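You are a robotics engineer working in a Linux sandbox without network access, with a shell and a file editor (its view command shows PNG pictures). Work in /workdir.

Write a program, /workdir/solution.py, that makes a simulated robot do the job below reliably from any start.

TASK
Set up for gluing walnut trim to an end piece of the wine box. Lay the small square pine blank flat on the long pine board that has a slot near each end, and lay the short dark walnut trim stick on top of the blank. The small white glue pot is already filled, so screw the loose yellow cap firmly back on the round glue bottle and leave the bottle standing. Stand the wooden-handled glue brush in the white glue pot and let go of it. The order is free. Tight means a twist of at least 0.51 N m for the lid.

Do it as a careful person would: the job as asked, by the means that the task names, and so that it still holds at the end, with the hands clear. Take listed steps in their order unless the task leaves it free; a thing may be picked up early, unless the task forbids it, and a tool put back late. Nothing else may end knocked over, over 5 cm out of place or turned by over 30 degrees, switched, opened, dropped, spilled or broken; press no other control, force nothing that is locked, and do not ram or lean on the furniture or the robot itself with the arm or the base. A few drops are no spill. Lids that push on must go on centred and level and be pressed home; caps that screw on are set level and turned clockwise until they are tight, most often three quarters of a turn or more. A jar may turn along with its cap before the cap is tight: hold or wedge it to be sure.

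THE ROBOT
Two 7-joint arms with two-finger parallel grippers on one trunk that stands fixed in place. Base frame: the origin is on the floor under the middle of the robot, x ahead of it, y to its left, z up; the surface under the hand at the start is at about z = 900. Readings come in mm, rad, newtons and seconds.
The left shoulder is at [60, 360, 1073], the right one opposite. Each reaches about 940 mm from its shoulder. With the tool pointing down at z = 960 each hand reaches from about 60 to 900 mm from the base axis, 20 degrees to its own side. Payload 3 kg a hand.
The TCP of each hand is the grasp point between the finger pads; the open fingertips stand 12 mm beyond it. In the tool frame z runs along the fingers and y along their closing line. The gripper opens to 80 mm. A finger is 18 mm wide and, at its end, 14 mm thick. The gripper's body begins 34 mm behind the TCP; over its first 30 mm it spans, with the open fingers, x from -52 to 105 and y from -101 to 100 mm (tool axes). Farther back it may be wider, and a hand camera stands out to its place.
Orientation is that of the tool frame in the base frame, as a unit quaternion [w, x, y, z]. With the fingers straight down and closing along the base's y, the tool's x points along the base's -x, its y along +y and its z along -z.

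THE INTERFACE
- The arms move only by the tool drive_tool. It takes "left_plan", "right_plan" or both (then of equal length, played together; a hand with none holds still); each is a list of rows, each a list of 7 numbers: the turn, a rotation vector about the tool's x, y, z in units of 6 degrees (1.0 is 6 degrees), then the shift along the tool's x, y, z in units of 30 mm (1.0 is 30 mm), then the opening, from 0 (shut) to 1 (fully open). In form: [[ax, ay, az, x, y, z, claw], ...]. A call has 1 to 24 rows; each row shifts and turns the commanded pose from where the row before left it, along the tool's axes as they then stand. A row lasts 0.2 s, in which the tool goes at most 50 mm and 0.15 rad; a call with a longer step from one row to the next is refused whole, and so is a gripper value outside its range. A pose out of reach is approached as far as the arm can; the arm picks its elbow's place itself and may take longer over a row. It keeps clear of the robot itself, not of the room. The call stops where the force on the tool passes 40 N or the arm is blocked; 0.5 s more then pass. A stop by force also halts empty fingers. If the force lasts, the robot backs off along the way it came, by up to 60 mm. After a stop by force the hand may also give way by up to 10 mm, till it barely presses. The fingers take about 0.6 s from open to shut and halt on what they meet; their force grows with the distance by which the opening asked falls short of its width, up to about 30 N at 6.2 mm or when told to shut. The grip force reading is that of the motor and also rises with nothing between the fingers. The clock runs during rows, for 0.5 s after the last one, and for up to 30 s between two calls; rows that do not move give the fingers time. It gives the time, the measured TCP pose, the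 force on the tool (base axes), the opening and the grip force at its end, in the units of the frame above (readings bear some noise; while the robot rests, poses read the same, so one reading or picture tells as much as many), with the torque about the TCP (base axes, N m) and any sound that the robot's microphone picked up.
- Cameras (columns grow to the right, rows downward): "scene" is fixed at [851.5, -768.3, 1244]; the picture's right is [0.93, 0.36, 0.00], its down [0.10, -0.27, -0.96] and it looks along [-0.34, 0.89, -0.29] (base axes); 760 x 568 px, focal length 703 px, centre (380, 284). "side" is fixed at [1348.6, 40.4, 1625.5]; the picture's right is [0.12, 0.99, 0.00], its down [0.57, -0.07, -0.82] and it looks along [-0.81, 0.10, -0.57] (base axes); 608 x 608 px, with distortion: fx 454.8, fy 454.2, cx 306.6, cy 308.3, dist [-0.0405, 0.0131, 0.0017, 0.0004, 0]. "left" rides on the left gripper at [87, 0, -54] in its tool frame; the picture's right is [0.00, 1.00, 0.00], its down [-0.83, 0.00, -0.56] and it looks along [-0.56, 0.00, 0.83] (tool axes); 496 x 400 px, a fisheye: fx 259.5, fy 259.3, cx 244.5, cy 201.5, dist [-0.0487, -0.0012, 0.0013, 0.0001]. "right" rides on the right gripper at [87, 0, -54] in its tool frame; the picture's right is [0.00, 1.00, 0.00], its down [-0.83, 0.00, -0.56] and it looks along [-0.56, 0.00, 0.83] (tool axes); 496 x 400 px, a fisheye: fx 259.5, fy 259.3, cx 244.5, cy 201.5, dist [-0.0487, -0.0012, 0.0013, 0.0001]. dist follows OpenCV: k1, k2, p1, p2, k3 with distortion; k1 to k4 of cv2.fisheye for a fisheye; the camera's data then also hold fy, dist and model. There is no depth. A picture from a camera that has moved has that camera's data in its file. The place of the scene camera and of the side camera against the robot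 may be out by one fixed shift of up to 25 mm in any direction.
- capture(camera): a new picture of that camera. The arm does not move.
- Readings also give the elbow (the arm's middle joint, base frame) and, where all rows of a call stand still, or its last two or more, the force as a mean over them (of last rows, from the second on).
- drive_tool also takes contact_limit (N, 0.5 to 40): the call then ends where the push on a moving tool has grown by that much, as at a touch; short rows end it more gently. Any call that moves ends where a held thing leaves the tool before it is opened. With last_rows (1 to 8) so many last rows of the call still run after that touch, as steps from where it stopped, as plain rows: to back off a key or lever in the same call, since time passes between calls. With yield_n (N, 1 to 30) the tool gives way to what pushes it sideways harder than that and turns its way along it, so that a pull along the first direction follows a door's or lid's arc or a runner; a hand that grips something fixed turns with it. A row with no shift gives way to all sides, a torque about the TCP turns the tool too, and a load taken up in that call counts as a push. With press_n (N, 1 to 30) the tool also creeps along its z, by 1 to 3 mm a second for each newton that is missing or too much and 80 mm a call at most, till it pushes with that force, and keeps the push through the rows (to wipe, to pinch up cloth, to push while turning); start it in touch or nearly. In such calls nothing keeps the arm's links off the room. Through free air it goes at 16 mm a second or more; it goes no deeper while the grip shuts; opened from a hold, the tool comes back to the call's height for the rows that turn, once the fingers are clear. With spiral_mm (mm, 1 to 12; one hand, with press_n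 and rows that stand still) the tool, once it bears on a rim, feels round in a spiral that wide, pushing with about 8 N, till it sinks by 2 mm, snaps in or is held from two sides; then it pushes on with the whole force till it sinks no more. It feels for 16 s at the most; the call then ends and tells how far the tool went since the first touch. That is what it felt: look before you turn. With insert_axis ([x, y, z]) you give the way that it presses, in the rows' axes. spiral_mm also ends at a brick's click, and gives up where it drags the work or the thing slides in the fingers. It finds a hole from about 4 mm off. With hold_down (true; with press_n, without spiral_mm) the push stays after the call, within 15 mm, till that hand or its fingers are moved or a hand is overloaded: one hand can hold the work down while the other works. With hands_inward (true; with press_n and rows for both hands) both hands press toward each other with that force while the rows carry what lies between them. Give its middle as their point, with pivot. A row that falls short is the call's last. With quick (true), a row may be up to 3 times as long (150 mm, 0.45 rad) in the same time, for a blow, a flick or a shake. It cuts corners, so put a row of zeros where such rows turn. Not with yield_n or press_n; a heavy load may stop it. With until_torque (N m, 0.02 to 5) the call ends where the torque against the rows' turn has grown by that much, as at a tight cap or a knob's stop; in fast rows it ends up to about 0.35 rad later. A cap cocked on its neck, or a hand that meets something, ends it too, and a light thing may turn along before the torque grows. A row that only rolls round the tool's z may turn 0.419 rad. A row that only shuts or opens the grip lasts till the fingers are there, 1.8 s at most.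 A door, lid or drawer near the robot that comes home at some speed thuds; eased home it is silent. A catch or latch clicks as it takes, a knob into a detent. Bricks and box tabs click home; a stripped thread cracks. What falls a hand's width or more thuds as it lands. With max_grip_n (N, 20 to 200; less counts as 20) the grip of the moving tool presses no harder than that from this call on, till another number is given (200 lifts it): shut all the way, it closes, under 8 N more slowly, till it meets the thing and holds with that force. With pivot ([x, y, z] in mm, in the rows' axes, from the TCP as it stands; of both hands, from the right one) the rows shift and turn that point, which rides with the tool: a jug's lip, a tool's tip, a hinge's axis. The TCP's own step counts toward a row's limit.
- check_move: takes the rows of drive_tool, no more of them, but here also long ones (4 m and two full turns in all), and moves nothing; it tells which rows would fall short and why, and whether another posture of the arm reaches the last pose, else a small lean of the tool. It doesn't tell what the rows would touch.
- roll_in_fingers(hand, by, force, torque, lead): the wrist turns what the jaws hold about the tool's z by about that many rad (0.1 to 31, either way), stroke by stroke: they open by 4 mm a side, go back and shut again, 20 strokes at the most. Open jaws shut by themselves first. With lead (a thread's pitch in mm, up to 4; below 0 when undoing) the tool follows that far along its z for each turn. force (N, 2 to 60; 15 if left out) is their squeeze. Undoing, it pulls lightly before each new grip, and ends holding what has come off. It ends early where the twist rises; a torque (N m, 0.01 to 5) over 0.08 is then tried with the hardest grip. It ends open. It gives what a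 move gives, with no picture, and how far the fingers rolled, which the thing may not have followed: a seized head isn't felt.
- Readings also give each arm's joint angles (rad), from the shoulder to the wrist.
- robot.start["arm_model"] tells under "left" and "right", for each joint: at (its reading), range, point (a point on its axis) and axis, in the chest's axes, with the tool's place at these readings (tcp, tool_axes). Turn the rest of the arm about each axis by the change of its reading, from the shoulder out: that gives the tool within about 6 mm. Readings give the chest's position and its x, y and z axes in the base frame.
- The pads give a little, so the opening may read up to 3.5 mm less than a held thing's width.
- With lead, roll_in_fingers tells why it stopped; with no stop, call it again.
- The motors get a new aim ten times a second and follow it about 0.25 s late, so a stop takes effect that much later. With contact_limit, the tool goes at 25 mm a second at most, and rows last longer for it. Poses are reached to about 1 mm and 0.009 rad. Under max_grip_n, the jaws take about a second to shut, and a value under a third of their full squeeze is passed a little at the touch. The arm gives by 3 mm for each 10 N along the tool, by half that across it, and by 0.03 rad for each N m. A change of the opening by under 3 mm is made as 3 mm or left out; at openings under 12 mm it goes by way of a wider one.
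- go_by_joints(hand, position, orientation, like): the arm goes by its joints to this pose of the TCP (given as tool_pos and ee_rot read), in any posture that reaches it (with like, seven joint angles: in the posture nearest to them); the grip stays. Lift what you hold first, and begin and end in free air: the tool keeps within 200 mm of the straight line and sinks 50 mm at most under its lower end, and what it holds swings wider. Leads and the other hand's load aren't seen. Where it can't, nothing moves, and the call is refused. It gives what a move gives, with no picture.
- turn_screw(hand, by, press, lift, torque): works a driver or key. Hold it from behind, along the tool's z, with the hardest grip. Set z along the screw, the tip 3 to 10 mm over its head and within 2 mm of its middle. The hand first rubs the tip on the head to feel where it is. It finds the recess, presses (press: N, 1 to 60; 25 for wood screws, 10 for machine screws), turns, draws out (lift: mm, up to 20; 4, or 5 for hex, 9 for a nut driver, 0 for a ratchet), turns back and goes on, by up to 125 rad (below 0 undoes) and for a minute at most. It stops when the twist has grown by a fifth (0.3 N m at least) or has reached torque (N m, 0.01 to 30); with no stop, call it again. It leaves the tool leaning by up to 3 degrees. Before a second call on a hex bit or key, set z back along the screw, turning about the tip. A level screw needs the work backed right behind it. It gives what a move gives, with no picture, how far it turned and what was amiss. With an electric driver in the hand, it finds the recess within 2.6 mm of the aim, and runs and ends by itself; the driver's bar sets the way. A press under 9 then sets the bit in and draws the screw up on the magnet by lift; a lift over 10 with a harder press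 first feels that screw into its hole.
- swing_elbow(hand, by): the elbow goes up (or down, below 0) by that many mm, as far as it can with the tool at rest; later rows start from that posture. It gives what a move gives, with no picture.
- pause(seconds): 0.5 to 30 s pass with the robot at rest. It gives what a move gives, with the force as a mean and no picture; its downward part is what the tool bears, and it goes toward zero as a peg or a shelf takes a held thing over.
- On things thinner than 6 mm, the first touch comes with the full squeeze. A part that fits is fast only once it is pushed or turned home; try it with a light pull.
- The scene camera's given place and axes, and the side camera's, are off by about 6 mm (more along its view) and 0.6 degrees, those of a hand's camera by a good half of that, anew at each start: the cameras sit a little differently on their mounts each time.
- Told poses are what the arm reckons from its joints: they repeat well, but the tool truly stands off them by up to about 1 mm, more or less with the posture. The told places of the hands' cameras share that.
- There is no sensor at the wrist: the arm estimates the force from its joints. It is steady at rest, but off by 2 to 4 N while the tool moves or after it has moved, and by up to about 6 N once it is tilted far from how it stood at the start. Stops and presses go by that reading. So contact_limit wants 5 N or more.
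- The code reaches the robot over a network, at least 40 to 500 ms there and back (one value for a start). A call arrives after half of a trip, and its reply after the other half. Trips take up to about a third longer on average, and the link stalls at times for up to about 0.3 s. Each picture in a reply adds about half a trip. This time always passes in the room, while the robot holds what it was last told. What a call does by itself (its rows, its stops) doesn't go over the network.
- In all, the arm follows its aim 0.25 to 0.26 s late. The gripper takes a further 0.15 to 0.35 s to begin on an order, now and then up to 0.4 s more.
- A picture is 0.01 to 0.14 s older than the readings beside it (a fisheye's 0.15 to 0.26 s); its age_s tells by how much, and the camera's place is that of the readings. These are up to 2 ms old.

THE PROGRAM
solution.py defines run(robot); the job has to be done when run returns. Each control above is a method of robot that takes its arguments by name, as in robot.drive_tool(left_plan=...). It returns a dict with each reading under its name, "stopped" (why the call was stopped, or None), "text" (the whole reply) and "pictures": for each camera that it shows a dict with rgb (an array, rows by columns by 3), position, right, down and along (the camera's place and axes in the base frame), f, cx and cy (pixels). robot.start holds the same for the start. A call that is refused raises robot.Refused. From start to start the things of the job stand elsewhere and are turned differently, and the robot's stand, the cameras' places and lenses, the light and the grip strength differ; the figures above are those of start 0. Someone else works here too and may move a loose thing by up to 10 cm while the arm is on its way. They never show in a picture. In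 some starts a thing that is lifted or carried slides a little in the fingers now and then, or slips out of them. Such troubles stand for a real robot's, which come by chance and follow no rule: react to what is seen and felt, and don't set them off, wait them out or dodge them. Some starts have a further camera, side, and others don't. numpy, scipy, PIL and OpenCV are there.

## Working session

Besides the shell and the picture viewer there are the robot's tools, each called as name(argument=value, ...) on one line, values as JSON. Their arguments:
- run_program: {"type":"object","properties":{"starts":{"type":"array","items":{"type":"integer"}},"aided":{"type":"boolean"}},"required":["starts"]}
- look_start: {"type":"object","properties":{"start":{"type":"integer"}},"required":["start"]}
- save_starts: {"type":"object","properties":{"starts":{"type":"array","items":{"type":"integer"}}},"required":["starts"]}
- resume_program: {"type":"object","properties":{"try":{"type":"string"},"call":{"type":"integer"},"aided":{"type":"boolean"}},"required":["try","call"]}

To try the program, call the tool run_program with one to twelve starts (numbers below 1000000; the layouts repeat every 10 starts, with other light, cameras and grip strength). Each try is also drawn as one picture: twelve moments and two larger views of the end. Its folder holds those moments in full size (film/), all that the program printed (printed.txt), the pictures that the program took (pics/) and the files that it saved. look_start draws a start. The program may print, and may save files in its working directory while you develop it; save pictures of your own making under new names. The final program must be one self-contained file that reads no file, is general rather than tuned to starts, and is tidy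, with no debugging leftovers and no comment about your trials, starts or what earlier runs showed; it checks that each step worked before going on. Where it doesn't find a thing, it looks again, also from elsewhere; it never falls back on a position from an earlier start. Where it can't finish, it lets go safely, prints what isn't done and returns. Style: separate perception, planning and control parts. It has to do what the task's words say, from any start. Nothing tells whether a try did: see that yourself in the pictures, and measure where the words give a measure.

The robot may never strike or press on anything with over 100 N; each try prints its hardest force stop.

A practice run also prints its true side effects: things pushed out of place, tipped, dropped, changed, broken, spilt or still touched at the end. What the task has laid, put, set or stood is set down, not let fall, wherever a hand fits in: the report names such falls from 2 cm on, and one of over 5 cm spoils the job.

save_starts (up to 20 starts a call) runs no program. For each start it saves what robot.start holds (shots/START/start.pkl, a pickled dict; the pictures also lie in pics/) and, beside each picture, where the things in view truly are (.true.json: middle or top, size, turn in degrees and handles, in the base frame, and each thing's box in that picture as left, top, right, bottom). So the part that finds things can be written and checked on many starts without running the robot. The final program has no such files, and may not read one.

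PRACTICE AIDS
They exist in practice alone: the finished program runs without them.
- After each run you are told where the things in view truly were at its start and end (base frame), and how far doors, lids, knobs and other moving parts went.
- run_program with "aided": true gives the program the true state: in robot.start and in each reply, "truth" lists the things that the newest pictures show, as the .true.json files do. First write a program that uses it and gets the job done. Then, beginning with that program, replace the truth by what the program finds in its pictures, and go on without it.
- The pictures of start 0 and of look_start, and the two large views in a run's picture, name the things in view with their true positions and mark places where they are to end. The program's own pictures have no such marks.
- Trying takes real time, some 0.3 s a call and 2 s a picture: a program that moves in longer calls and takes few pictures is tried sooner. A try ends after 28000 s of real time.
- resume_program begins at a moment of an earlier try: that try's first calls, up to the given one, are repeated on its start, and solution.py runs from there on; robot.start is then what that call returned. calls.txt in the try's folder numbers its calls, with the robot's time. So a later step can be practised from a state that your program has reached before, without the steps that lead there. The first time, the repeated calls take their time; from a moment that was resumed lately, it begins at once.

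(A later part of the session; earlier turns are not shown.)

```bash
cd /workdir; for s in 91 97 95; do echo "#### $s"; cut -c1-170 runs/044_start$s/log.txt | grep -v "ease\| touch \|twist\|at hover\|at above\|at front\|at away" | sed -n '/stand_brush/,$p' | head -75; done
```

```text
#### 91
 666.0 == stand_brush [] call 379 pic 57 real 1062
 666.0 == transfer ['brush'] call 379 pic 57 real 1089
 693.6   begin right c0.4 moving  (0, 0, 36.0, 0) 
 698.1   watch pic 58 brush [345.3 290.4 900. ] 89 s0.61 err [-0.7 -0.6] -0
 706.5   at grip p=[345.5 290.7 913.3] w=35.8 F=[-1.5, -2.7, 0.5]
 707.7   grip brush 13.2 30.0
 712.4   at over p=[250.2 170.5 927.4] w=13.2 F=[-1.8, -2.1, -1.1]
 716.2   lowered 0.0 p=[250.6 169.9 913.5] w=13.2 F=[-2.5, -2.3, -1.2]
 718.4    truth brush [250.0, 170.0, 905.0] 0.0 0
 724.8 == take_level ['brush'] call 406 pic 61 real 1124
 734.9   begin right c5.9 standing 45 -90 -30 50 -180
 746.1   at grip p=[193.5 166.9 905.6] w=47.9 F=[-0.7, -3.4, 1.0]
 747.7   grip brush 10.6 30.1
 752.9   at tipped p=[ 272.9  167.8 1113.9] w=10.4 F=[-3.1, -4.3, -0.3]
 760.0   at over p=[ 774.3   18.2 1094.3] w=10.4 F=[-1.3, -1.6, 0.4]
 761.1   watch pic 63 pot [776.1  19.2 900. ] 0 s0.91 err [-1.9 -1.8] 0
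 763.6   at over p=[ 775.    17.  1094.9] w=10.4 F=[0.5, -2.6, -0.4]
 809.4    INHAND brush moved [-2.2  0.5  1.1] tilt off 0.2 [777.0, 19.0, 985.0] 82.0 90
 815.9   CYCLE None -> 90 [777.0, 19.0, 985.0]
 841.5    INHAND brush moved [-1.4 -0.9  2.2] tilt off 0.0 [777.0, 19.0, 984.0] 150.0 91
 844.3    INHAND brush moved [-0.1  3.6 -0.2] tilt off -2.0 [780.0, 17.0, 984.0] 150.0 93
 845.5    INHAND brush moved [0.6 5.3 0.5] tilt off -6.0 [785.0, 15.0, 984.0] 150.0 97
 847.8   CYCLE thin -0.7 wide 0.2 gap 1.8 -> 97 [785.0, 15.0, 984.0]
 849.4    truth brush [785.0, 15.0, 984.0] 150.0 97
 851.6    truth brush [814.0, -3.0, 954.0] 146.0 149
 855.6 == check_brush [] call 513 pic 64 real 1223
 880.8 == inspect ['pot', 'brush'] call 529 pic 67 real 1236
 916.7    pot [776.8  19.8 900. ] 0 s0.79 err [-1.2 -1.2] 0 
 916.7    brush [816.5  -7.  946.6] 147 s1.00 tilt [ 0. 35.] err [ 2.5 -4. ] 1 
 916.7 == stand_brush [] call 551 pic 70 real 1300
 916.7 !! TROUBLE in stand_brush there is no room to work pic 69 call 551
 916.7 == let_go [] call 551 pic 70 real 2984
 950.0 == check [] call 553 pic 70 real 2996
 950.0 == inspect ['bottle'] call 553 pic 70 real 2996
 988.6    bottle [448.6  77.3 900. ] 0 s1.00 err [-0.4 -0.7] 0 
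 988.6 == inspect ['board', 'trim', 'blank'] call 575 pic 73 real 3014
1008.5    board [ 479.4 -312.9  900. ] 90 s0.98 err [-0.6 -0.9] -0 
1008.5    trim [ 482.1 -312.   936. ] 89 s1.00 err [ 0.1 -1. ] 0 
1008.5    blank [ 481.5 -311.8  918. ] -0 s0.92 err [-0.5 -0.8] -0 
1008.5 == inspect ['pot', 'brush'] call 588 pic 76 real 3025
1038.3    pot [777.3  19.6 900. ] 0 s0.74 err [-0.7 -1.4] 0 
1038.3    brush [817.   -7.  946.8] 147 s1.00 tilt [ 0. 35.] err [ 3. -4.] 1 
1038.3 == stand_brush [] call 607 pic 79 real 3040
1038.3 Traceback (most recent call last):
  File "solution.py", line 2444, in run
    try: _run(robot)
         ~~~~^^^^^^^
  File "solution.py", line 2328, in run
    job.work()
    ~~~~~~~~^^
  File "solution.py", line 2319, in work
    self.attempt(step)
    ~~~~~~~~~~~~^^^^^^
  File "solution.py", line 2303, in attempt
    step.do()
    ~~~~~~~^^
  File "solution.py", line 2354, in g
    try: r=f(self,*a,**k)
           ~^^^^^^^^^^^^^
  File "solution.py", line 2202, in stand_brush
    self.carry_to_edge("brush", partial(self.ways.brush_takings, sorted(holds)), self.ways.brush_standings)
    ~~~~~~~~~~~~~~~~~~^^^^^^^^^^^^^^^^^^^^^^^^^^^^^^^^^^^^^^^^^^^^^^^^^^^^^^^^^^^^^^^^^^^^^^^^^^^^^^^^^^^^^
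  File "solution.py", line 2027, in carry_to_edge
    place = self.make_room(partial(self.edge_place, name, takings, uses, moves), (name, "bottle"))
  File "solution.py", line 2001, in make_room
    found = find_plan()
  File "solution.py", line 2015, in edge_place
    use = self.best(uses([hand], [yaw], [roll]))
  File "solution.py", line 1679, in best
    return next(self.feasible(plans, bodies), None)
  File "solution.py", line 1076, in feasible
    good += self.follow(hand, own, postures[hand], bodies[other(hand)], True) if own else []
            ~~~~~~~~~~~^^^^^^^^^^^^^^^^^^^^^^^^^^^^^^^^^^^^^^^^^^^^^^^^^^^^^^
  File "solution.py", line 2353, in g
    if before: before(self,*a,**k)
#### 97
1441.5 == stand_brush [] call 769 pic 139 real 1507
1441.5 == transfer ['brush'] call 769 pic 139 real 1556
1483.1   begin left c1.3 moving  (180, 0, 36.0, 0) 
1488.5   watch pic 140 brush [690.  433.9 900. ] 122 s1.00 err [ 1.  -1.1] -0
1497.1   at grip p=[690.6 433.9 913.6] w=36.1 F=[0.3, 1.6, 1.0]
1498.5   grip brush 13.3 30.8
1504.4    INHAND brush moved [-1.5 -2.1 -0.5] tilt off -0.9 [502.0, 517.0, 920.0] 0.0 1
1504.4   at over p=[502.3 515.4 927.4] w=13.3 F=[0.3, 0.7, 0.7]
1509.3   lowered -0.4 p=[502.3 514.2 913.1] w=13.3 F=[-0.7, 2.3, -0.7]
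1511.9    truth brush [502.0, 516.0, 905.0] 0.0 0
1519.1 == take_level ['brush'] call 798 pic 143 real 1591
1526.9   begin left c1.6 standing -45 90 -0
1541.4   at grip p=[446.3 516.9 905. ] w=48.0 F=[-3.1, 0.0, 2.5]
1543.2   grip brush 10.5 30.5
1548.7    INHAND brush moved [ 2.3 -0.3  0.2] tilt off 0.1 [549.0, 515.0, 1029.0] -2.0 65
1548.7   at tipped p=[ 524.6  518.  1077.6] w=10.5 F=[-2.4, 0.9, 0.6]
1551.2    INHAND brush moved [-50.6  31.1 123.1] tilt off 3.9 [622.0, 353.0, 910.0] 80.0 84
1551.2    stopped: stopped in row 9 (left hand): the held thing left the tool; the commanded pose is now the measured one
1551.2 !! TROUBLE in go the left hand was stopped: stopped in row 9 (left hand): the held thing left the tool; the commanded pose is now the measured one pic 144 call 815
1551.2 == let_go [] call 815 pic 145 real 1611
1552.8    INHAND brush moved [-1.   0.2  0.6] tilt off -2.2 [622.0, 353.0, 909.0] 78.0 90
1555.9    truth brush [622.0, 353.0, 909.0] 78.0 90
1561.2 == check [] call 822 pic 145 real 1615
1561.2 == inspect ['pot'] call 822 pic 145 real 1615
1581.0    pot [734.7 270.7 900. ] 0 s1.00 err [ 1.7 -1.3] 0 
1581.0 == inspect ['brush'] call 833 pic 148 real 1626
1604.3    brush [622.6 354.7 900. ] 79 s0.87 err [0.6 1.7] 1 
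1604.3 == stand_brush [] call 846 pic 151 real 1642
1604.3 == transfer ['brush'] call 846 pic 151 real 1697
1636.6   begin left c1.7 moving  (0, 18, 36.0, 0)  50 0
1642.1   watch pic 152 brush [620.5 355.1 900. ] 79 s0.67 err [-1.5  2.1] 1
1647.8   NOTED pic 153 pot [726.5 273.5 900. ] 0 s1.00 err [-6.5  1.5] 0
1652.9   at grip p=[620.8 354.7 916.1] w=35.8 F=[-0.6, 0.3, -0.3]
1654.5   grip brush 10.3 30.9
1657.8    INHAND brush moved [-2.1 -0.8  3.4] tilt off -88.7 [561.0, 413.0, 954.0] 40.0 89
1659.6   at over p=[503.2 475.3 965.6] w=10.1 F=[1.1, 0.7, 0.0]
1662.9    INHAND brush moved [-0.6  1.4  1.7] tilt off -89.5 [501.0, 475.0, 917.0] 0.0 90
1665.2    stopped: stopped in row 6 (left hand): the force on the tool changed by as much as was asked; the commanded pose now lies on the row's line, as far along as th
1665.2   lowered 4.9 p=[502.7 474.9 920.6] w=10.1 F=[0.4, 1.0, 2.6]
1668.1    truth brush [502.0, 474.0, 908.0] 0.0 90
1675.5 == take_level ['brush'] call 873 pic 155 real 1733
1682.7   begin left c1.9 standing -45 90 -0
1697.0   at grip p=[445.8 478.2 905.2] w=48.0 F=[-1.6, -2.3, 1.9]
1699.0   grip brush 13.7 30.8
1702.0    INHAND brush moved [ 0.3 -0.4  0.5] tilt off -60.9 [514.0, 475.0, 966.0] 1.0 91
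1704.6    INHAND brush moved [ 1.2  0.9 -0. ] tilt off -25.7 [548.0, 471.0, 1029.0] 0.0 90
1704.6   at tipped p=[ 523.8  476.3 1078.7] w=13.5 F=[-2.1, 1.7, 0.1]
1707.1    INHAND brush moved [-0.9  0.6 -0.1] tilt off -0.5 [655.0, 372.0, 1034.0] 117.0 90
1709.1   at over p=[ 726.5  276.7 1093.3] w=13.4 F=[-2.2, 0.1, -0.3]
1710.4   watch pic 157 pot [733.1 269.9 900. ] 0 s1.00 err [ 0.1 -2.1] 0
1710.4   NOTED pic 157 pot [733.1 269.9 900. ] 0 s1.00 err [ 0.1 -2.1] 0
1713.2   at over p=[ 733.4  272.5 1094.3] w=13.4 F=[-1.3, -0.6, 0.3]
1772.5    INHAND brush moved [-1.3  1.9  1.5] tilt off -0.2 [731.0, 268.0, 984.0] 89.0 90
1778.2   CYCLE None -> 90 [731.0, 268.0, 984.0]
1780.8    INHAND brush moved [-0.2 -1.5 -0.3] tilt off 1.5 [731.0, 272.0, 989.0] -80.0 87
1803.1    INHAND brush moved [ 1.9 -0.3  5.8] tilt off -3.3 [731.0, 267.0, 984.0] 89.0 92
1805.1    INHAND brush moved [-1.4 -0.  -1.5] tilt off -1.3 [731.0, 269.0, 984.0] -69.0 90
1810.6   CYCLE thin -1.1 wide 2.7 gap 3.0 -> 90 [731.0, 269.0, 984.0]
1814.2    INHAND brush moved [ 0.1  0.5 -0.1] tilt off -5.8 [732.0, 261.0, 987.0] 91.0 95
1833.8    INHAND brush moved [ 4.8 -0.9 66.2] tilt off -78.3 [733.0, 213.0, 941.0] 89.0 168
1841.5   CYCLE thin -0.2 wide -2.9 gap 3.0 -> 168 [733.0, 213.0, 941.0]
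1843.6    truth brush [733.0, 213.0, 941.0] 89.0 168
1850.5 == check_brush [] call 996 pic 158 real 1869
1871.5 == inspect ['pot', 'brush'] call 1008 pic 161 real 1882
1931.8 == sweep [] call 1033 pic 167 real 1955
2140.8    pot [734.6 270.9 900. ] 0 s1.00 err [ 1.6 -1.1] 0 
2140.8    brush [733.1 269.9 900. ] 0 s0.00 err [ 0.1 56.9] -89 MISSING
2140.8 == check [] call 1151 pic 194 real 2251
2140.8 == inspect ['bottle'] call 1151 pic 194 real 2251
2202.3    bottle [556.  121.7 900. ] 0 s1.00 err [ 0.  -0.3] 0 
2202.3 == inspect ['board', 'trim', 'blank'] call 1168 pic 197 real 2278
2274.9    board [781.4 -10.7 900. ] 113 s0.81 err [ 0.4 -1.7] -0 
2274.9    trim [784.8  -9.4 936. ] 23 s1.00 err [-0.2 -1.4] 0 
2274.9    blank [785.3  -8.1 918. ] 23 s0.81 err [-0.7 -1.1] 0 
2274.9 == inspect ['pot', 'brush'] call 1202 pic 203 real 2349
#### 95
1202.2 == stand_brush [] call 688 pic 98 real 1419
1202.2 == transfer ['brush'] call 688 pic 98 real 1481
1237.5   begin left c0.3 moving  (0, 0, 36.0, 0) 
1242.6   watch pic 99 brush [592.4 302.3 900. ] 6 s1.00 err [-0.6 -0.7] -0
1249.2   at grip p=[592.2 303.  913.4] w=35.8 F=[-1.3, 0.1, 0.0]
1250.4   grip brush 13.2 32.5
1253.6   at over p=[500.4 221.8 927.3] w=13.2 F=[0.0, -0.9, -1.5]
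1257.6   lowered 0.5 p=[501.2 222.7 914. ] w=13.2 F=[-2.1, 0.0, -0.4]
1260.5    truth brush [502.0, 223.0, 905.0] 0.0 0
1267.5 == take_level ['brush'] call 715 pic 102 real 1511
1271.8   begin left c1.6 standing 45 -90 -30
1280.2    truth brush [568.0, 203.0, 905.0] 0.0 0
1283.3   at grip p=[445.  220.2 905.4] w=47.9 F=[-3.0, -2.2, -3.2]
1286.3 !! TROUBLE in grip the fingers closed to 0 mm on the brush pic 103 call 727
1286.3 == let_go [] call 727 pic 104 real 1522
1293.8 == check [] call 731 pic 104 real 1525
1293.8 == inspect ['pot'] call 731 pic 104 real 1525
1312.1    pot [759.6 163.3 900. ] 0 s1.00 err [-0.4 -0.7] 0 
1312.1 == inspect ['brush'] call 744 pic 107 real 1535
1346.3    brush [567.5 203.  900. ] -0 s1.00 err [-0.5 -0. ] -0 
1346.3 == stand_brush [] call 764 pic 110 real 1554
1346.3 == transfer ['brush'] call 764 pic 110 real 1599
1385.1   begin left c0.9 moving  (0, 0, 36.0, 0) 
1389.4   watch pic 111 brush [566.8 202.8 900. ] -0 s1.00 err [-1.2 -0.2] -0
1396.2   at grip p=[566.8 202.4 913.4] w=36.1 F=[-3.0, -1.4, -1.1]
1397.7   grip brush 13.2 33.0
1400.7   at over p=[501.1 203.7 927. ] w=13.2 F=[-0.1, 0.7, -1.8]
1404.6   lowered -0.3 p=[500.6 203.1 913.2] w=13.2 F=[-1.6, -1.4, 0.7]
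1407.5    truth brush [502.0, 203.0, 905.0] 0.0 0
1414.0 == take_level ['brush'] call 793 pic 114 real 1630
1418.2   begin left c1.7 standing 45 -90 -30
1430.5   at grip p=[443.6 200.6 905.5] w=47.6 F=[-1.0, -1.7, -3.0]
1432.1   grip brush 10.4 33.0
1437.0   at tipped p=[ 522.6  200.4 1077.3] w=10.4 F=[-2.0, 0.5, -2.6]
1440.6   at over p=[ 758.1  160.6 1094.2] w=10.4 F=[-0.3, 0.4, -2.6]
1441.7   watch pic 116 pot [759.6 163.3 900. ] 0 s1.00 err [-0.4 -0.7] 0
1442.8   at over p=[ 759.   161.4 1094.5] w=10.4 F=[-0.8, 0.4, -2.4]
1494.6   CYCLE None -> 90 [760.0, 163.0, 985.0]
1517.5    INHAND brush moved [-0.5 -1.3  4.6] tilt off 0.5 [761.0, 164.0, 984.0] 150.0 91
1524.0   CYCLE thin -1.0 wide 1.6 gap 1.8 -> 90 [760.0, 165.0, 984.0]
1549.0   CYCLE thin 0.8 wide 0.2 gap 0.3 -> 90 [760.0, 166.0, 984.0]
1552.1    INHAND brush moved [-1.1  1.1 -1.7] tilt off 0.6 [762.0, 168.0, 988.0] -109.0 89
1567.8    INHAND brush moved [-4.1 -0.1 -0.4] tilt off -0.3 [761.0, 165.0, 984.0] -121.0 90
1574.5   CYCLE thin 0.6 wide -2.7 gap 1.8 -> 90 [760.0, 165.0, 984.0]
1592.9    INHAND brush moved [3.  0.2 5.2] tilt off 0.3 [759.0, 165.0, 984.0] -30.0 89
1595.9    INHAND brush moved [-0.5  2.7 -0.5] tilt off -1.7 [761.0, 163.0, 984.0] 150.0 91
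1599.6   CYCLE thin 1.1 wide 1.9 gap 1.8 -> 90 [760.0, 164.0, 984.0]
1601.3    INHAND brush moved [ 0.2 -3.6  0.1] tilt off 0.3 [758.0, 165.0, 984.0] -30.0 89
1627.3   CYCLE thin 0.3 wide 0.7 gap 1.8 -> 90 [760.0, 165.0, 984.0]
1631.4    INHAND brush moved [-2.3  0.2  0.2] tilt off 0.6 [763.0, 169.0, 988.0] -128.0 90
1647.7    INHAND brush moved [-4.1  0.5 -1.4] tilt off 0.7 [762.0, 165.0, 984.0] 150.0 90
1654.2   CYCLE thin -0.3 wide -2.7 gap 1.8 -> 90 [761.0, 166.0, 984.0]
1673.6    INHAND brush moved [-3.   0.3  2.7] tilt off -0.5 [761.0, 164.0, 984.0] -30.0 90
1680.1   CYCLE thin 0.4 wide -2.5 gap 3.0 -> 90 [762.0, 164.0, 984.0]
1701.2    INHAND brush moved [ 1.7 -0.4  4.4] tilt off 0.1 [761.0, 165.0, 984.0] -60.0 90
1705.3    truth brush [761.0, 165.0, 984.0] -162.0 90
1711.2 == check_brush [] call 1042 pic 117 real 1874
1723.8 == check [] call 1052 pic 120 real 1882
1723.8 == inspect ['bottle'] call 1052 pic 120 real 1882
1758.8    bottle [525.9  57.5 900. ] 0 s1.00 err [-1.1 -0.5] 0 
1758.8 == check_brush [] call 1073 pic 123 real 1898
1779.2 == inspect ['board', 'trim', 'blank'] call 1086 pic 126 real 1908
1803.7    board [ 739.7 -134.   900. ] 110 s0.98 err [-0.3  0. ] -0 
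1803.7    trim [ 742.9 -132.9  936. ] 110 s1.00 err [-0.1  0.1] -0 
1803.7    blank [ 743.1 -132.9  918. ] 20 s0.89 err [0.1 0.1] -0 
1803.7 == inspect ['pot'] call 1102 pic 129 real 1922
1824.8    pot [759.3 162.8 900. ] 0 s1.00 err [-0.7 -0.2] 0 
```

```bash
cd /workdir; grep -h CYCLE runs/044_start9*/log.txt | awk '{ $1=""; print }' | awk '{t=$(NF-3); if (t<88||t>92) print}'; grep -h CYCLE runs/044_start9*/log.txt | wc -l; grep -n -B8 -A3 "CYCLE.*-> 97" runs/044_start91/log.txt | cut -c1-330;  grep -n -B12 -A2 "CYCLE.*-> 8[23]" runs/044_start99/log.txt | cut -c1-330; sed -n '/844.3/q;p' runs/044_start91/log.txt | tail -3 | cut -c1-100
```

```text
 CYCLE thin -0.7 wide 0.2 gap 1.8 -> 97 [785.0, 15.0, 984.0]
 CYCLE thin 1.0 wide -2.4 gap 1.8 -> 97 [772.0, 368.0, 984.0]
 CYCLE thin -0.2 wide -2.9 gap 3.0 -> 168 [733.0, 213.0, 941.0]
 CYCLE thin -0.8 wide 3.0 gap 3.0 -> 83 [838.0, -53.0, 984.0]
66
114- 811.1   eased {'name': 'glue brush', 'centre': [777.0, 19.0, 985.0], 'size': [160.0, 19.0, 11.0], 'yaw': 82.0, 'tilt': 90, 'foot_top_z': [905.0, 1065.0]}
115- 815.9   CYCLE None -> 90 [777.0, 19.0, 985.0]
116- 835.4   touch -0.6 gap [0.73, 0.15]
117- 838.5   ease p=[ 776.7   15.3 1045.5] w=10.4 F=[-2.8, -2.9, -0.4] {'name': 'glue brush', 'centre': [777.0, 18.0, 986.0], 'size': [160.0, 19.0, 11.0], 'yaw': 133.0, 'tilt': 91, 'foot_top_z': [906.0, 1067.0]}
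118- 841.5    INHAND brush moved [-1.4 -0.9  2.2] tilt off 0.0 [777.0, 19.0, 984.0] 150.0 91
119- 843.3   eased {'name': 'glue brush', 'centre': [776.0, 20.0, 984.0], 'size': [160.0, 19.0, 11.0], 'yaw': 151.0, 'tilt': 90, 'foot_top_z': [904.0, 1065.0]}
120- 844.3    INHAND brush moved [-0.1  3.6 -0.2] tilt off -2.0 [780.0, 17.0, 984.0] 150.0 93
121- 845.5    INHAND brush moved [0.6 5.3 0.5] tilt off -6.0 [785.0, 15.0, 984.0] 150.0 97
122: 847.8   CYCLE thin -0.7 wide 0.2 gap 1.8 -> 97 [785.0, 15.0, 984.0]
123- 849.4    truth brush [785.0, 15.0, 984.0] 150.0 97
124- 851.6    truth brush [814.0, -3.0, 954.0] 146.0 149
125- 851.6   at away p=[ 753.4  -19.4 1082.8] w=43.4 F=[0.0, -1.8, -0.4]
257-1487.8   at over p=[ 840.7  -42.5 1095.2] w=10.4 F=[2.3, 0.8, -2.4]
258-1530.2   touch -0.9 gap [0.9, 0.32]
259-1533.4   ease p=[ 839.5  -42.8 1042.2] w=10.4 F=[4.0, 0.7, -3.1] {'name': 'glue brush', 'centre': [841.0, -43.0, 986.0], 'size': [160.0, 19.0, 11.0], 'yaw': 159.0, 'tilt': 90, 'foot_top_z': [906.0, 1067.0]}
260-1538.2   eased {'name': 'glue brush', 'centre': [841.0, -43.0, 984.0], 'size': [160.0, 19.0, 11.0], 'yaw': 71.0, 'tilt': 90, 'foot_top_z': [904.0, 1064.0]}
261-1542.8   CYCLE None -> 90 [841.0, -43.0, 984.0]
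262-1545.8    INHAND brush moved [-1.7  0.5  1.5] tilt off 0.5 [837.0, -43.0, 989.0] -2.0 89
263-1560.7   touch 0.5 gap [0.57, 0.21]
264-1563.3   ease p=[ 832.   -43.4 1045.8] w=10.4 F=[3.7, 0.7, -4.1] {'name': 'glue brush', 'centre': [836.0, -43.0, 988.0], 'size': [160.0, 19.0, 11.0], 'yaw': 7.0, 'tilt': 89, 'foot_top_z': [907.0, 1069.0]}
265-1566.3    INHAND brush moved [ 2.2 -0.5  5.1] tilt off 0.2 [840.0, -44.0, 984.0] 76.0 89
266-1568.1   eased {'name': 'glue brush', 'centre': [840.0, -43.0, 984.0], 'size': [160.0, 19.0, 11.0], 'yaw': 75.0, 'tilt': 90, 'foot_top_z': [904.0, 1065.0]}
267-1569.1    INHAND brush moved [-0.2  3.2 -0.1] tilt off 2.2 [839.0, -47.0, 984.0] 75.0 87
268-1570.3    INHAND brush moved [0.6 6.1 0.1] tilt off 7.2 [838.0, -53.0, 984.0] 75.0 82
269:1572.7   CYCLE thin -0.8 wide 3.0 gap 3.0 -> 83 [838.0, -53.0, 984.0]
270-1574.3    truth brush [838.0, -53.0, 984.0] 75.0 83
271-1576.3    truth brush [823.0, -103.0, 937.0] 73.0 18
 838.5   ease p=[ 776.7   15.3 1045.5] w=10.4 F=[-2.8, -2.9, -0.4] {'name': 'glue brush', 'centre': 
 841.5    INHAND brush moved [-1.4 -0.9  2.2] tilt off 0.0 [777.0, 19.0, 984.0] 150.0 91
 843.3   eased {'name': 'glue brush', 'centre': [776.0, 20.0, 984.0], 'size': [160.0, 19.0, 11.0], '
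```

```bash
cd /workdir/runs; ls -d 0* | wc -l; for d in 023* 024* 027* 028* 043* 044*; do [ -d $d ] && grep -H "left the tool" $d/printed.txt | cut -c1-140; done; ls -d 023* 024* 027* 028* 043* 044* | wc -l; grep -c "left the tool" 04[12]*/log.txt 2>/dev/null | grep -v ":0"; cat 028*/printed.txt | cut -c1-200
```

```text
132
023_start30/printed.txt:While standing the brush in the pot: the left hand was stopped: stopped in row 5 (left hand): the held thing left th
024_start42/printed.txt:While screwing the cap tight: the left hand was stopped: stopped in row 3 (left hand): the held thing left the tool;
024_start42/printed.txt:While putting the bottle back: the left hand was stopped: stopped in row 3 (left hand): the held thing left the tool
024_start48/printed.txt:While laying the blank on the board: the right hand was stopped: stopped in row 10 (right hand): the held thing left
043_start83/printed.txt:While screwing the cap tight: the left hand was stopped: stopped in row 10 (left hand): the held thing left the tool
043_start83/printed.txt:While standing the brush in the pot: the left hand was stopped: stopped in row 3 (left hand): the held thing left th
043_start83/printed.txt:While standing the brush in the pot: the left hand was stopped: stopped in row 3 (left hand): the held thing left th
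043_start85/printed.txt:While standing the brush in the pot: the left hand was stopped: stopped in row 2 (left hand): the held thing left th
043_start85/printed.txt:While standing the brush in the pot: the left hand was stopped: stopped in row 2 (left hand): the held thing left th
043_start86/printed.txt:While laying the blank on the board: the right hand was stopped: stopped in row 1 (right hand): the held thing left 
044_start97/printed.txt:While screwing the cap tight: the left hand was stopped: stopped in row 17 (left hand): the held thing left the tool
044_start97/printed.txt:While standing the brush in the pot: the left hand was stopped: stopped in row 9 (left hand): the held thing left th
044_start99/printed.txt:While standing the brush in the pot: the right hand was stopped: stopped in row 9 (right hand): the held thing left 
61
While laying the trim on the blank: the blank is not where it was.
While standing the brush in the pot: the brush is not where it was.
While standing the brush in the pot: the fingers closed to 18 mm on the brush.
While standing the brush in the pot: the fingers closed to 18 mm on the brush.
While standing the brush in the pot: the fingers closed to 18 mm on the brush.
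While standing the brush in the pot: the fingers closed to 18 mm on the brush.
While standing the brush in the pot: the fingers closed to 18 mm on the brush.
While standing the brush in the pot: the fingers closed to 18 mm on the brush.
While standing the brush in the pot: the fingers closed to 18 mm on the brush.
While standing the brush in the pot: the fingers closed to 18 mm on the brush.
While standing the brush in the pot: the fingers closed to 18 mm on the brush.
While standing the brush in the pot: the fingers closed to 18 mm on the brush.
While standing the brush in the pot: the fingers closed to 18 mm on the brush.
While standing the brush in the pot: the fingers closed to 18 mm on the brush.
While standing the brush in the pot: the fingers closed to 18 mm on the brush.
While standing the brush in the pot: the fingers closed to 18 mm on the brush.
Not done: standing the brush in the pot.
```

```bash
cd /workdir/dev; cat p3_things.py
```

```text
# ---------------------------------------------------------------- perception: the things of the job

SIZES = {"blank": (90.0, 100.0, 18.0), "board": (360.0, 100.0, 18.0), "trim": (110.0, 12.0, 10.0),
         "brush": (160.0, 19.0, 11.0), "bottle": (58.0, 58.0, 168.0), "cap": (40.0, 40.0, 20.0),
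         "pot": (72.0, 72.0, 40.0), "capped bottle": (58.0, 58.0, 172.0), "upright brush": (24.0, 24.0, 160.0)}
ROUND = ("bottle", "cap", "pot", "capped bottle", "upright brush")
WIDTHS = {"blank": 18.0, "trim": 12.0, "brush": 14.0, "cap": 40.0, "bottle": 36.0, "capped bottle": 40.0}
POT_FLOOR = 4.0
BASES = {"blank": ("board",), "trim": ("board", "blank"), "cap": ("board", "blank"), "brush": ("board", "blank", "pot")}
LEVEL = (0.0, 0.0)
STICK_TILTS = [(0.0, float(sign * pitch)) for sign in (1, -1) for pitch in range(5, 30, 3)]
TILTS = {"trim": STICK_TILTS, "brush": STICK_TILTS + [(0.0, pitch) for pitch in (32.0, 35.0, 38.0)],
         "blank": [tuple(heading(way)[:2] * slope) for way in range(0, 360, 30) for slope in (6, 10, 14, 19)]}


@dataclass(frozen=True)
class Thing:
    """`foot` is the middle of the underside; the brush's yaw points to its bristles; `tilt` is about its own x and y.

    `matches` tells how well each of the edges that were in view matched the pictures."""
    name: str
    foot: np.ndarray
    yaw: float = 0.0
    tilt: tuple = LEVEL
    matches: tuple = ()

    @property
    def sighted(self):
        return len(self.matches) / len(OUTLINES[self.name])

    @property
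    def score(self):
        return float(verdict(self.matches)) if self.matches else 0.0

    @property
    def level(self):
        return self.tilt == LEVEL

    @property
    def size(self):
        return np.array(SIZES[self.name])

    @cached_property
    def frame(self):
        return Pose(self.foot, turn(UP, self.yaw) @ Rotation.from_rotvec(np.radians([*self.tilt, 0])).as_matrix())

    @property
    def top(self):
        return self.frame.carry(UP * self.size[2])

    def underside(self, inset=0.0):
        """Points all over the underside, keeping `inset` from its border."""
        halves = self.size[:2] / 2 - inset
        points = np.dstack(np.meshgrid(*(np.linspace(-half, half, int(half / 2.5) + 2) for half in halves), 0)).reshape(-1, 3)
        return self.frame.carry(points[np.linalg.norm(points, axis=1) <= halves[0]] if self.name in ROUND else points)

    def distance(self, points):
        """From points to the thing's surface; below zero inside it."""
        beyond = np.abs(self.frame.local(points) - UP * self.size[2] / 2) - self.size / 2
        if self.name in ROUND:
            radial = np.linalg.norm((points - self.foot)[..., :2], axis=-1) - self.size[0] / 2
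            beyond = np.stack([radial, beyond[..., 2]], -1)
        return np.linalg.norm(np.maximum(beyond, 0), axis=-1) + np.minimum(beyond.max(-1), 0)


@dataclass(frozen=True)
class Edge:
    """Points along an edge of a thing, in its frame; inside, `cue` is higher than outside by `contrast` at least.

    Where the side under the edge faces the camera and looks alike, the outline lies `drop` lower."""
    points: np.ndarray
    normals: np.ndarray
    cue: int
    contrast: float
    drop: float = 0.0


def straight(start, end, z, *looks):
    """The inside is on the left, seen from above."""
    start, end = at_height(start, z), at_height(end, z)
    count = int(np.clip(np.linalg.norm(end - start) / 7, 3, 14))
    shares = (np.arange(count)[:, None] + 0.8) / (count + 0.6)
    return Edge(start + shares * (end - start), np.tile(unit(np.cross(end - start, UP)), (count, 1)), *looks)


def rectangle(first, last, width, z, *looks):
    ends = [(first, -width / 2), (last, -width / 2), (last, width / 2), (first, width / 2)]
    return [straight(a, b, z, *looks) for a, b in zip(ends, ends[1:] + ends[:1])]


def circle(radius, z, *looks):
    thirds = np.array([heading(angle) for angle in range(0, 360, 12)]).reshape(3, -1, 3)
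    return [Edge(normals * radius + UP * z, normals, *looks) for normals in thirds]


OUTLINES = {
    "board": rectangle(-180, 180, 100, 18, LIGHT, 0.1)
    + [straight((x, -side), (x, side), 18, LIGHT, 0.12) for x, side in ((161, 30), (-161, -30))],
    "blank": rectangle(-45, 45, 100, 18, PINE, 0.12),
    "trim": rectangle(-55, 55, 12, 10, WALNUT, 0.55, 10)[::2] + rectangle(-55, 55, 12, 10, WALNUT, 0.28, 10)[1::2],
    "brush": rectangle(-80, 28, 14, 6, ORANGE, 0.5)[::2] + rectangle(-80, 28, 14, 10, ORANGE, 0.5)[1::2]
    + rectangle(29, 52, 19, 11.5, GREY, 0.25)[1::2],
    "bottle": circle(15.3, 168, LIGHT, -0.4),
    "cap": circle(19.6, 20, YELLOW, 0.5, 20),
    "capped bottle": circle(19.6, 172, YELLOW, 0.4, 20),
    "pot": circle(35.5, 40, GREY, 0.17)}
PADDING = 90
HALF_TURN_ALIKE = ("board", "blank", "trim")
SURE = {"board": 0.7, "bottle": 0.7, "pot": 0.64, "cap": 0.6, "brush": 0.6, "trim": 0.74, "blank": 0.72, "capped bottle": 0.5}


def verdict(edge_scores):
    """One score from those of the edges: the weakest counts as much as all the others."""
    return (np.mean(edge_scores, 0) + np.min(edge_scores, 0)) / 2


def candidates(plane, name, grid, base, tilt):
    """The places on the grid where the thing's outline fits, the best first; `plane(cue, z)` is a padded picture."""
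    height = base - Thing(name, np.zeros(3), 0.0, tilt).underside()[:, 2].min()

    def read(cue, point):
        i, j = np.round(point[:2] / grid.cell).astype(int) + PADDING
        return plane(cue, 2 * round(point[2] / 2))[i:i + grid.shape[0], j:j + grid.shape[1]]

    period = 180 if name in HALF_TURN_ALIKE else 360
    best, yaws = np.full((2, *grid.shape), -1.0)
    for yaw in [0] if name in ROUND else np.arange(0, period, 450 / SIZES[name][0]):
        scores, frame = [], Thing(name, UP * height, yaw, tilt).frame
        for edge in OUTLINES[name]:
            steps = [(read(edge.cue, point - 3 * normal) - read(edge.cue, point + 3 * normal)) / edge.contrast
                     for point, normal in zip(frame.carry(edge.points), edge.normals @ frame.R.T)]
            scores.append(np.nan_to_num(np.clip(steps, -0.5, 1), nan=0.3).mean(0))
        score = verdict(scores)
        yaws[score > best] = yaw
        best = np.maximum(best, score)
    peaks = np.argwhere(best == ndimage.maximum_filter(best, 9))
    peaks = sorted(map(tuple, peaks), key=lambda peak: -best[peak])[:300 if tilt == LEVEL else 20]
    return [Thing(name, grid.point(peak, height), yaws[peak], tilt, (best[peak],)) for peak in peaks]


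def profiles(views, thing, offsets):
    """For each edge, its cue across each of its points, in units of its contrast; NaN where it is hidden."""
    frame = thing.frame

    def sight(view, edge):
        points, normals = frame.carry(edge.points), edge.normals @ frame.R.T
        facing = ((view.pose.p - points) * normals).sum(1) > 0
        lines = (points - UP * edge.drop * facing[:, None])[:, None] + offsets[:, None] * normals[:, None]
        values, seen = view.sample(lines, edge.cue)
        return values / edge.contrast, (seen.all(1) * nearness(view, points))[:, None]

    return [weighted_mean(sight(view, edge) for view in views) for edge in OUTLINES[thing.name]]


def fit(views, thing, reach=5.0):
    """Moves a thing by up to `reach` until its outline lies on the pictures' edges, and scores the match."""
    edges = OUTLINES[thing.name]
    points, normals = (np.vstack(part) for part in zip(*((edge.points, edge.normals) for edge in edges)))
    arm = np.linalg.norm(points[:, :2], axis=1).max()
    levers = np.column_stack([normals[:, :2], np.cross(points, normals)[:, 2] / arm])
    for span in (reach, reach / 3, 0.6):
        offsets = np.arange(-2 * span - 3, 2 * span + 3.01, 0.25)
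        slope = -ndimage.gaussian_filter1d(np.vstack(profiles(views, thing, offsets)), 4, axis=1, order=1) * 16
        sharpness = np.nan_to_num(slope / (1 + np.abs(slope)))
        steps = np.linspace(-span, span, 13)
        moves = np.array(list(itertools.product(steps, steps, [0] if thing.name in ROUND else steps)))
        across = (moves @ levers.T - offsets[0]) / 0.25
        rows = np.broadcast_to(np.arange(len(points)), across.shape)
        x, y, spin = moves[ndimage.map_coordinates(sharpness, [rows, across], order=1).sum(1).argmax()]
        thing = replace(thing, foot=thing.frame.carry([x, y, 0]), yaw=thing.yaw + np.degrees(spin / arm))
    steps = [np.clip(profile[:, 0] - profile[:, 1], -0.5, 1) for profile in profiles(views, thing, np.array([-2.2, 2.2]))]
    seen = [step[np.isfinite(step)] for step in steps]
    return replace(thing, matches=tuple(each.mean() for each, step in zip(seen, steps) if len(each) > 0.3 * len(step) and len(each) > 1))


def certain(thing, margin=0.0):
    return thing.sighted > 0.65 and thing.score >= SURE[thing.name] + margin


def refuted(thing, below):
    return thing.sighted > 0.3 and np.mean(thing.matches) < below


def supports(things, thing):
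    """The level things under a thing's middle that it could rest on."""
    return tuple(name for name in BASES.get(thing.name, ()) if name in things and things[name].level
                 and things[name].distance(at_height(thing.foot, things[name].top[2] - 1)) < 0)


def contacts(things, thing):
    """The things that a thing rests on or leans against."""
    return tuple(name for name, each in things.items() if each.distance(thing.underside()).min() < (1.5 if thing.level else 6))


def plausible(thing, others, bench):
    """Whether the thing would rest on something there, without being inside another; the pot is hollow for the brush."""
    def gap(points, names):
        return min((others[name].distance(points).min() for name in names), default=np.inf)

    solid = [name for name in others if {name, thing.name} != {"brush", "pot"}]
    if bench.depth(thing.foot) < 0 or gap(thing.underside(5) + UP * 5, solid) < 0:
        return False
    if thing.level:
        return abs(max([BENCH] + [others[name].top[2] for name in supports(others, thing)]) - thing.foot[2]) < 2
    underside = thing.underside()
    return gap(underside[underside[:, 2] > np.percentile(underside[:, 2], 35)], others) < 3


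def merit(thing):
    return thing.score * (thing.sighted > 0.65) - 0.05 * (not thing.level)


def search(views, name, grid, others, bench, tilts=(LEVEL,)):
    """The best match for a thing anywhere on the grid, on the bench or on the other things."""
    @cache
    def plane(cue, z):
        return np.pad(blend(views, grid.points(z), cue), PADDING, constant_values=np.nan)

    bases = [others[each] for each in BASES.get(name, ()) if each in others and others[each].level]
    guesses = []
    for base, tilt in itertools.product({BENCH} | {each.top[2] for each in bases}, tilts):
        if tilt == LEVEL or base < BENCH + (20 if name == "trim" else 1):
            guesses += itertools.islice((guess for guess in candidates(plane, name, grid, base, tilt) if plausible(guess, others, bench)), 6)
    found = [fit(views, guess) for guess in sorted(guesses, key=lambda guess: -guess.score)[:20]]
    return max(found, key=merit, default=Thing(name, np.zeros(3)))


def handle_shows(view, pot):
    """Whether the brush's handle rises straight out of the pot, as a bar of its colour."""
    sideways = unit(np.cross(UP, view.pose.p - pot.foot))
    across, heights = np.meshgrid(np.arange(-36.0, 37.0), np.arange(70.0, 155.0, 3.0))
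    colour, seen = view.sample(pot.foot + across[..., None] * sideways + heights[..., None] * UP, ORANGE)
    rows = seen.all(1)
    if rows.sum() < 12:
        return False
    bar = ndimage.uniform_filter1d(colour[rows], 7, axis=1)
    contrast = np.clip((bar[:, 14:-14] - np.maximum(bar[:, :-28], bar[:, 28:])) / 0.4, 0, 1)
    return contrast.mean(0).max() > 0.5


def hollow_up(view, cap):
    """Whether the cap lies open side up, which shows as a bright rim round a darker inside."""
    spokes = np.array([heading(angle) for angle in range(0, 360, 10)])
    light, seen = view.sample(cap.top + spokes[:, None] * np.arange(12.0, 20.1, 0.5)[:, None], LIGHT)
    rims = (light[:, 9:].max(1) - light[:, :7].min(1))[seen.all(1)]
    return len(rims) > 12 and np.median(rims) > 0.3
```

```bash
cd /workdir/dev; cat p5_plan.py
```

```text
# ---------------------------------------------------------------- planning: free space and motions

HAND_HULL = np.array([[0, 62, -68, 48], [0, -62, -68, 48], [-8, 0, -68, 52], [90, 0, -60, 26],
                      [0, 34, -10, 30], [0, -34, -10, 30]], float)
NO_LOAD = np.zeros((0, 4))
ROOMY, LEEWAY = 30.0, 3.0
KEY_STOPS = ("grip", "touch", "set", "end", "wound")


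def distance_field(heights, cell, levels):
    """The distance to the nearest of some columns, over each cell at each level."""
    distances = np.full((len(levels), *heights.shape), 1000, np.float32)
    for first, level in enumerate(levels):
        across = cv2.distanceTransform((heights < level).astype(np.uint8), cv2.DIST_L2, cv2.DIST_MASK_PRECISE)
        for z, layer in zip(levels[first:], distances[first:]):
            np.minimum(layer, np.hypot(np.minimum(across, 1000) * cell, z - level), out=layer)
    return distances


class Space:
    """Distances to the bench, to its clutter and to the things of the job."""

    def __init__(self, bench=None, things=()):
        self.bench, self.things = bench, dict(things)
        if bench is not None:
            cells = bench.grid.points(BENCH)
            along = bench.front.local(cells)[..., 1]
            self.ends = first, last = along[bench.bare].min() + 10, along[bench.bare].max() - 10
            self.clutter = np.where((bench.depth(cells) > 25) & (along > first) & (along < last), bench.heights, BENCH)
            for thing in self.things.values():
                self.clutter[thing.distance(cells + UP * (thing.foot[2] - BENCH)) < 25] = BENCH
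            self.clutter = ndimage.grey_opening(self.clutter * (self.clutter > BENCH + 6), 3)
            parts, count = ndimage.label(self.clutter)
            sizes, marks = (np.bincount(each, minlength=count + 1)[parts] for each in (parts.ravel(), parts[~bench.plain]))
            self.clutter = ndimage.grey_dilation(self.clutter * (sizes > np.where(marks, 20, 400)), 3) + 3
            self.field = distance_field(self.clutter, bench.grid.cell, np.arange(BENCH + 5, TALLEST + 60, 10.0))

    @contextmanager
    def supposing(self, **things):
        """Lets plans be tried as if things stood elsewhere, or were gone."""
        known = self.things
        self.things = {name: thing for name, thing in (known | things).items() if thing is not None}
        try:
            yield
        finally:
            self.things = known

    def to_bench(self, points):
        if self.bench is None:
            return points[..., 2] - TALLEST + ROOMY
        above, before = points[..., 2] - BENCH, -self.bench.depth(points)
        outside = np.hypot(np.maximum(above, 0), np.maximum(before, 0))
        return np.minimum(outside + np.minimum(np.maximum(above, before), 0), points[..., 2] - 745)

    def to_clutter(self, points):
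        if self.bench is None:
            return np.full(points.shape[:-1], np.inf)
        index = np.moveaxis(self.bench.grid.index(points), -1, 0)
        level = (points[..., 2] - BENCH - 5) / 10
        above = np.maximum(level - len(self.field) + 1, 0) * 10
        return ndimage.map_coordinates(self.field, [level, *index], order=1, mode="nearest") - 5 + above

    def room(self, points, radii, touching=()):
        """The least gap between balls and anything that stands on the bench."""
        gaps = self.to_clutter(points)
        for name, thing in self.things.items():
            if name not in touching:
                gaps = np.minimum(gaps, thing.distance(points))
        return (gaps - radii).min(-1)


@dataclass(frozen=True)
class Balls:
    """An obstacle of rows (x, y, z, radius)."""
    rows: np.ndarray

    def distance(self, points):
        return (np.linalg.norm(points[..., None, :] - self.rows[:, :3], axis=-1) - self.rows[:, 3]).min(-1)


@dataclass(frozen=True)
class Stop:
    """A pose that the tool goes to in a straight line, with this opening, this load and these contacts allowed."""
    pose: Pose
    opening: float = 80.0
    touching: tuple = ()
    load: np.ndarray = field(default_factory=lambda: NO_LOAD)


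@dataclass(frozen=True)
class Plan:
    """One way of doing a step. `draft` gives its named stops from the things' places as then known, or None.

    `detours` are further arguments for the draft, each with its cost, that change only the way between the key stops."""
    hand: str
    draft: partial
    cost: float = 0.0
    detours: tuple = ()
    stops: dict = None
    postures: dict = None

    def __getitem__(self, name):
        return self.stops[name].pose


def placed(balls, places, axes):
    return balls[:, :3] @ axes.transpose(0, 2, 1) + places[:, None]


def stacked(poses):
    return np.array([pose.p for pose in poses]), np.array([pose.R for pose in poses])


class Planner:
    """Tries plans against the arms' reach and the space, and finds routes between postures.

    Up to `whim` is added to each plan's cost by chance, so that a way that has failed is not taken over and over."""

    def __init__(self, arms):
        self.arms, self.space = arms, Space()
        self.random, self.whim = np.random.default_rng(0), 0.0

    def body(self, hand, posture):
        """The whole arm as balls."""
        arm = self.arms[hand]
        frames = arm.frames(posture[None])
        centres = np.vstack([arm.link_centres(*frames)[0], placed(HAND_HULL, *arm.tools(*frames))[0]])
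        return np.column_stack([centres, np.concatenate([arm.balls[:, 3], HAND_HULL[:, 3]])])

    def tool_room(self, places, axes, stop):
        """For each pose, the gap of the hand and its load to the things, and the hand's gap to the bench."""
        hand = hand_balls(stop.opening)
        balls = np.vstack([hand, stop.load])
        points = placed(balls, places, axes)
        to_bench = (self.space.to_bench(points[:, :len(hand)]) - hand[:, 3]).min(1)
        return self.space.room(points, balls[:, 3], stop.touching), to_bench

    def arm_room(self, hand, postures, others):
        """For each posture, the arm's spare gap to the space, to its own base and to the balls `others`."""
        arm = self.arms[hand]
        frames = arm.frames(postures)
        centres, radii = arm.link_centres(*frames), arm.balls[:, 3]
        upper, lower, wrist = arm.links >= 2, arm.links >= 3, arm.links >= 5
        room = np.minimum(self.space.room(centres[:, upper], radii[upper]),
                          (self.space.to_bench(centres[:, lower]) - radii[lower]).min(1))
        hull = placed(HAND_HULL, *arm.tools(*frames))

        def apart(mine, theirs, their_radii):
            points = np.hstack([centres[:, mine], hull])
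            gaps = np.linalg.norm(points[:, :, None] - theirs[..., None, :, :], axis=-1) - their_radii
            return (gaps.min(2) - np.concatenate([radii[mine], HAND_HULL[:, 3]])).min(1)

        others = np.vstack([others, STAND])
        own = apart(wrist, centres[:, ~lower], radii[~lower])
        return np.minimum(room - 12, np.minimum(apart(lower, others[:, :3], others[:, 3]), own) - 22)

    def trace(self, plan, leeway):
        """The plan's poses, the index of each stop among them and the hand's least gap; None if it collides."""
        stops = list(plan.stops.values())
        poses, marks, least = [], [], np.inf
        for before, stop in zip([None] + stops, stops):
            leg = before.pose.line_to(stop.pose, 30, 12) if before else [stop.pose]
            room, to_bench = self.tool_room(*stacked(poses[-1:] + leg), stop)
            if min(room.min(), to_bench.min()) < -leeway:
                return None
            poses, least = poses + leg, min(least, room.min())
            marks.append(len(poses) - 1)
        return poses, marks, least

    def follow(self, hand, traced, posture, others, anew):
        """The traced plans that the arm can follow, each with its best postures."""
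        arm = self.arms[hand]
        leeway, rounds, miss, jump = (0.0, 3, 3, 0.6) if anew else (LEEWAY, 6, 10, 1.3)
        length = max(len(poses) for _, poses, *_ in traced)
        tracks = [stacked(poses + poses[-1:] * (length - len(poses))) for _, poses, *_ in traced]
        places, axes = (np.array(part) for part in zip(*tracks))
        seeds = [arm.postures(poses[0]) if anew else posture[None] for _, poses, *_ in traced]
        seeds = [each[np.argsort(-arm.slack(each))[:24]] for each in seeds]
        owner = np.repeat(np.arange(len(traced)), [len(each) for each in seeds])
        ways = np.vstack(seeds)[:, None]
        rooms = np.array([least for *_, least in traced])[owner]
        for step in range(length):
            now, error = arm.solve(places[owner, step], axes[owner, step], ways[:, -1], rounds)
            good = (error < miss) & (arm.slack(now) > SLACK - leeway / 40) & (np.abs(now - ways[:, -1]).max(1) < jump)
            owner, rooms, ways = owner[good], rooms[good], np.hstack([ways, now[:, None]])[good]
            if len(owner) and (step % 2 == 0 or step == length - 1):
                rooms = np.minimum(rooms, self.arm_room(hand, ways[:, -1], others) + 3 * leeway)
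                owner, rooms, ways = (each[rooms > -leeway] for each in (owner, rooms, ways))
        whirl = np.abs(np.diff(ways, axis=1)).max((1, 2), initial=0.3) - 0.3
        costs = (0.25 * np.abs(ways[:, 1] - posture).max(1) + 0.15 * np.abs(ways[:, 1, 2]) + 4 * whirl
                 + 5 * np.maximum(0.4 - arm.slack(ways[:, 1:]).min(1), 0) + 3 * np.maximum(1 - rooms / ROOMY, 0) ** 2)
        plans = []
        for index in np.unique(owner):
            plan, _, marks, _ = traced[index]
            best = np.flatnonzero(owner == index)[costs[owner == index].argmin()]
            plans.append(replace(plan, cost=plan.cost + costs[best], postures=dict(zip(plan.stops, ways[best, 1:][marks]))))
        return plans

    def attains(self, hand, stop, others):
        """Whether any posture puts the tool at a stop without a collision."""
        postures = self.arms[hand].postures(stop.pose)
        return (len(postures) > 0 and np.min(self.tool_room(*stacked([stop.pose]), stop)) >= 0
                and self.arm_room(hand, postures, others).max() > 0)

    def promising(self, plans, bodies):
        """Yields drafted plans, the cheapest first, leaving out those with a key stop that cannot be attained."""
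        known, order = {}, itertools.count()

        def attained(hand, stop):
            key = hand, stop.opening, stop.pose.p.round().tobytes(), stop.pose.R.round(2).tobytes()
            if key not in known:
                known[key] = self.attains(hand, stop, bodies[other(hand)])
            return known[key]

        plans = [replace(plan, cost=plan.cost + self.random.uniform(0, self.whim)) for plan in plans]
        queue = sorted((plan.cost, next(order), plan) for plan in plans)
        while queue:
            plan = heapq.heappop(queue)[2]
            stops = plan.draft()
            if stops and all(attained(plan.hand, stops[name]) for name in KEY_STOPS if name in stops):
                for arguments, cost in plan.detours:
                    detour = Plan(plan.hand, partial(plan.draft, *arguments), plan.cost + cost)
                    heapq.heappush(queue, (detour.cost, next(order), detour))
                yield replace(plan, stops=stops)

    def feasible(self, plans, postures, bodies):
        """Yields the plans that work from some posture, the better ones first."""
        traces = ((plan, self.trace(plan, 0.0)) for plan in itertools.islice(self.promising(plans, bodies), 1200))
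        traced = itertools.islice(((plan, *trace) for plan, trace in traces if trace), 400)
        good = []
        while batch := list(itertools.islice(traced, 25)):
            for hand in HANDS:
                own = [entry for entry in batch if entry[0].hand == hand]
                good += self.follow(hand, own, postures[hand], bodies[other(hand)], True) if own else []
            good.sort(key=lambda plan: plan.cost)
            while good and good[0].cost < batch[-1][0].cost + 2.2:
                yield good.pop(0)
        yield from good

    def passable(self, hand, stops, posture, others):
        """Whether the arm can go through these stops from its posture; under way, it gets some leeway."""
        plan = Plan(hand, None, stops=stops)
        trace = self.trace(plan, LEEWAY)
        return bool(trace and self.follow(hand, [(plan, *trace)], posture, others, False))

    def route(self, hand, start, goal, stop, others):
        """Postures to pass on the way from start to goal, keeping well clear of everything."""
        arm = self.arms[hand]

        def gaps(postures):
            room, to_bench = self.tool_room(*arm.tools(*arm.frames(postures)), replace(stop, touching=()))
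            return np.minimum(np.minimum(room, to_bench), self.arm_room(hand, postures, others) + 12)

        ends = gaps(np.array([start, goal]))

        def clear(a, b):
            line = np.linspace(a, b, int(np.abs(b - a).max() / 0.09) + 2)
            allowed = [gap - 3 + 60 * np.abs(line - end).max(1) for gap, end in zip(ends, (start, goal))]
            return (gaps(line) > np.minimum(np.minimum(*allowed), ROOMY + 10)).all()

        if clear(start, goal):
            return [goal]
        vias = self.random.normal(start + self.random.random((300, 1)) * (goal - start), [0.4, 0.3, 0.4, 0.3, 0.9, 0.4, 1.0])
        vias = np.clip(vias - [0, 0.25, 0, 0, 0, 0, 0], arm.low + SLACK, arm.high - SLACK)
        vias = sorted(vias[gaps(vias) > 2 * ROOMY], key=lambda via: np.linalg.norm(via - start) + np.linalg.norm(via - goal))
        outward, inward = [], []
        for via in vias[:80]:
            out, back = clear(start, via), clear(via, goal)
            if out and back:
                return [via, goal]
            outward, inward = outward + [via] * int(out), inward + [via] * int(back)
        for first, second in itertools.product(outward[:10], inward[:10]):
            if clear(first, second):
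                return [first, second, goal]
        return None
```

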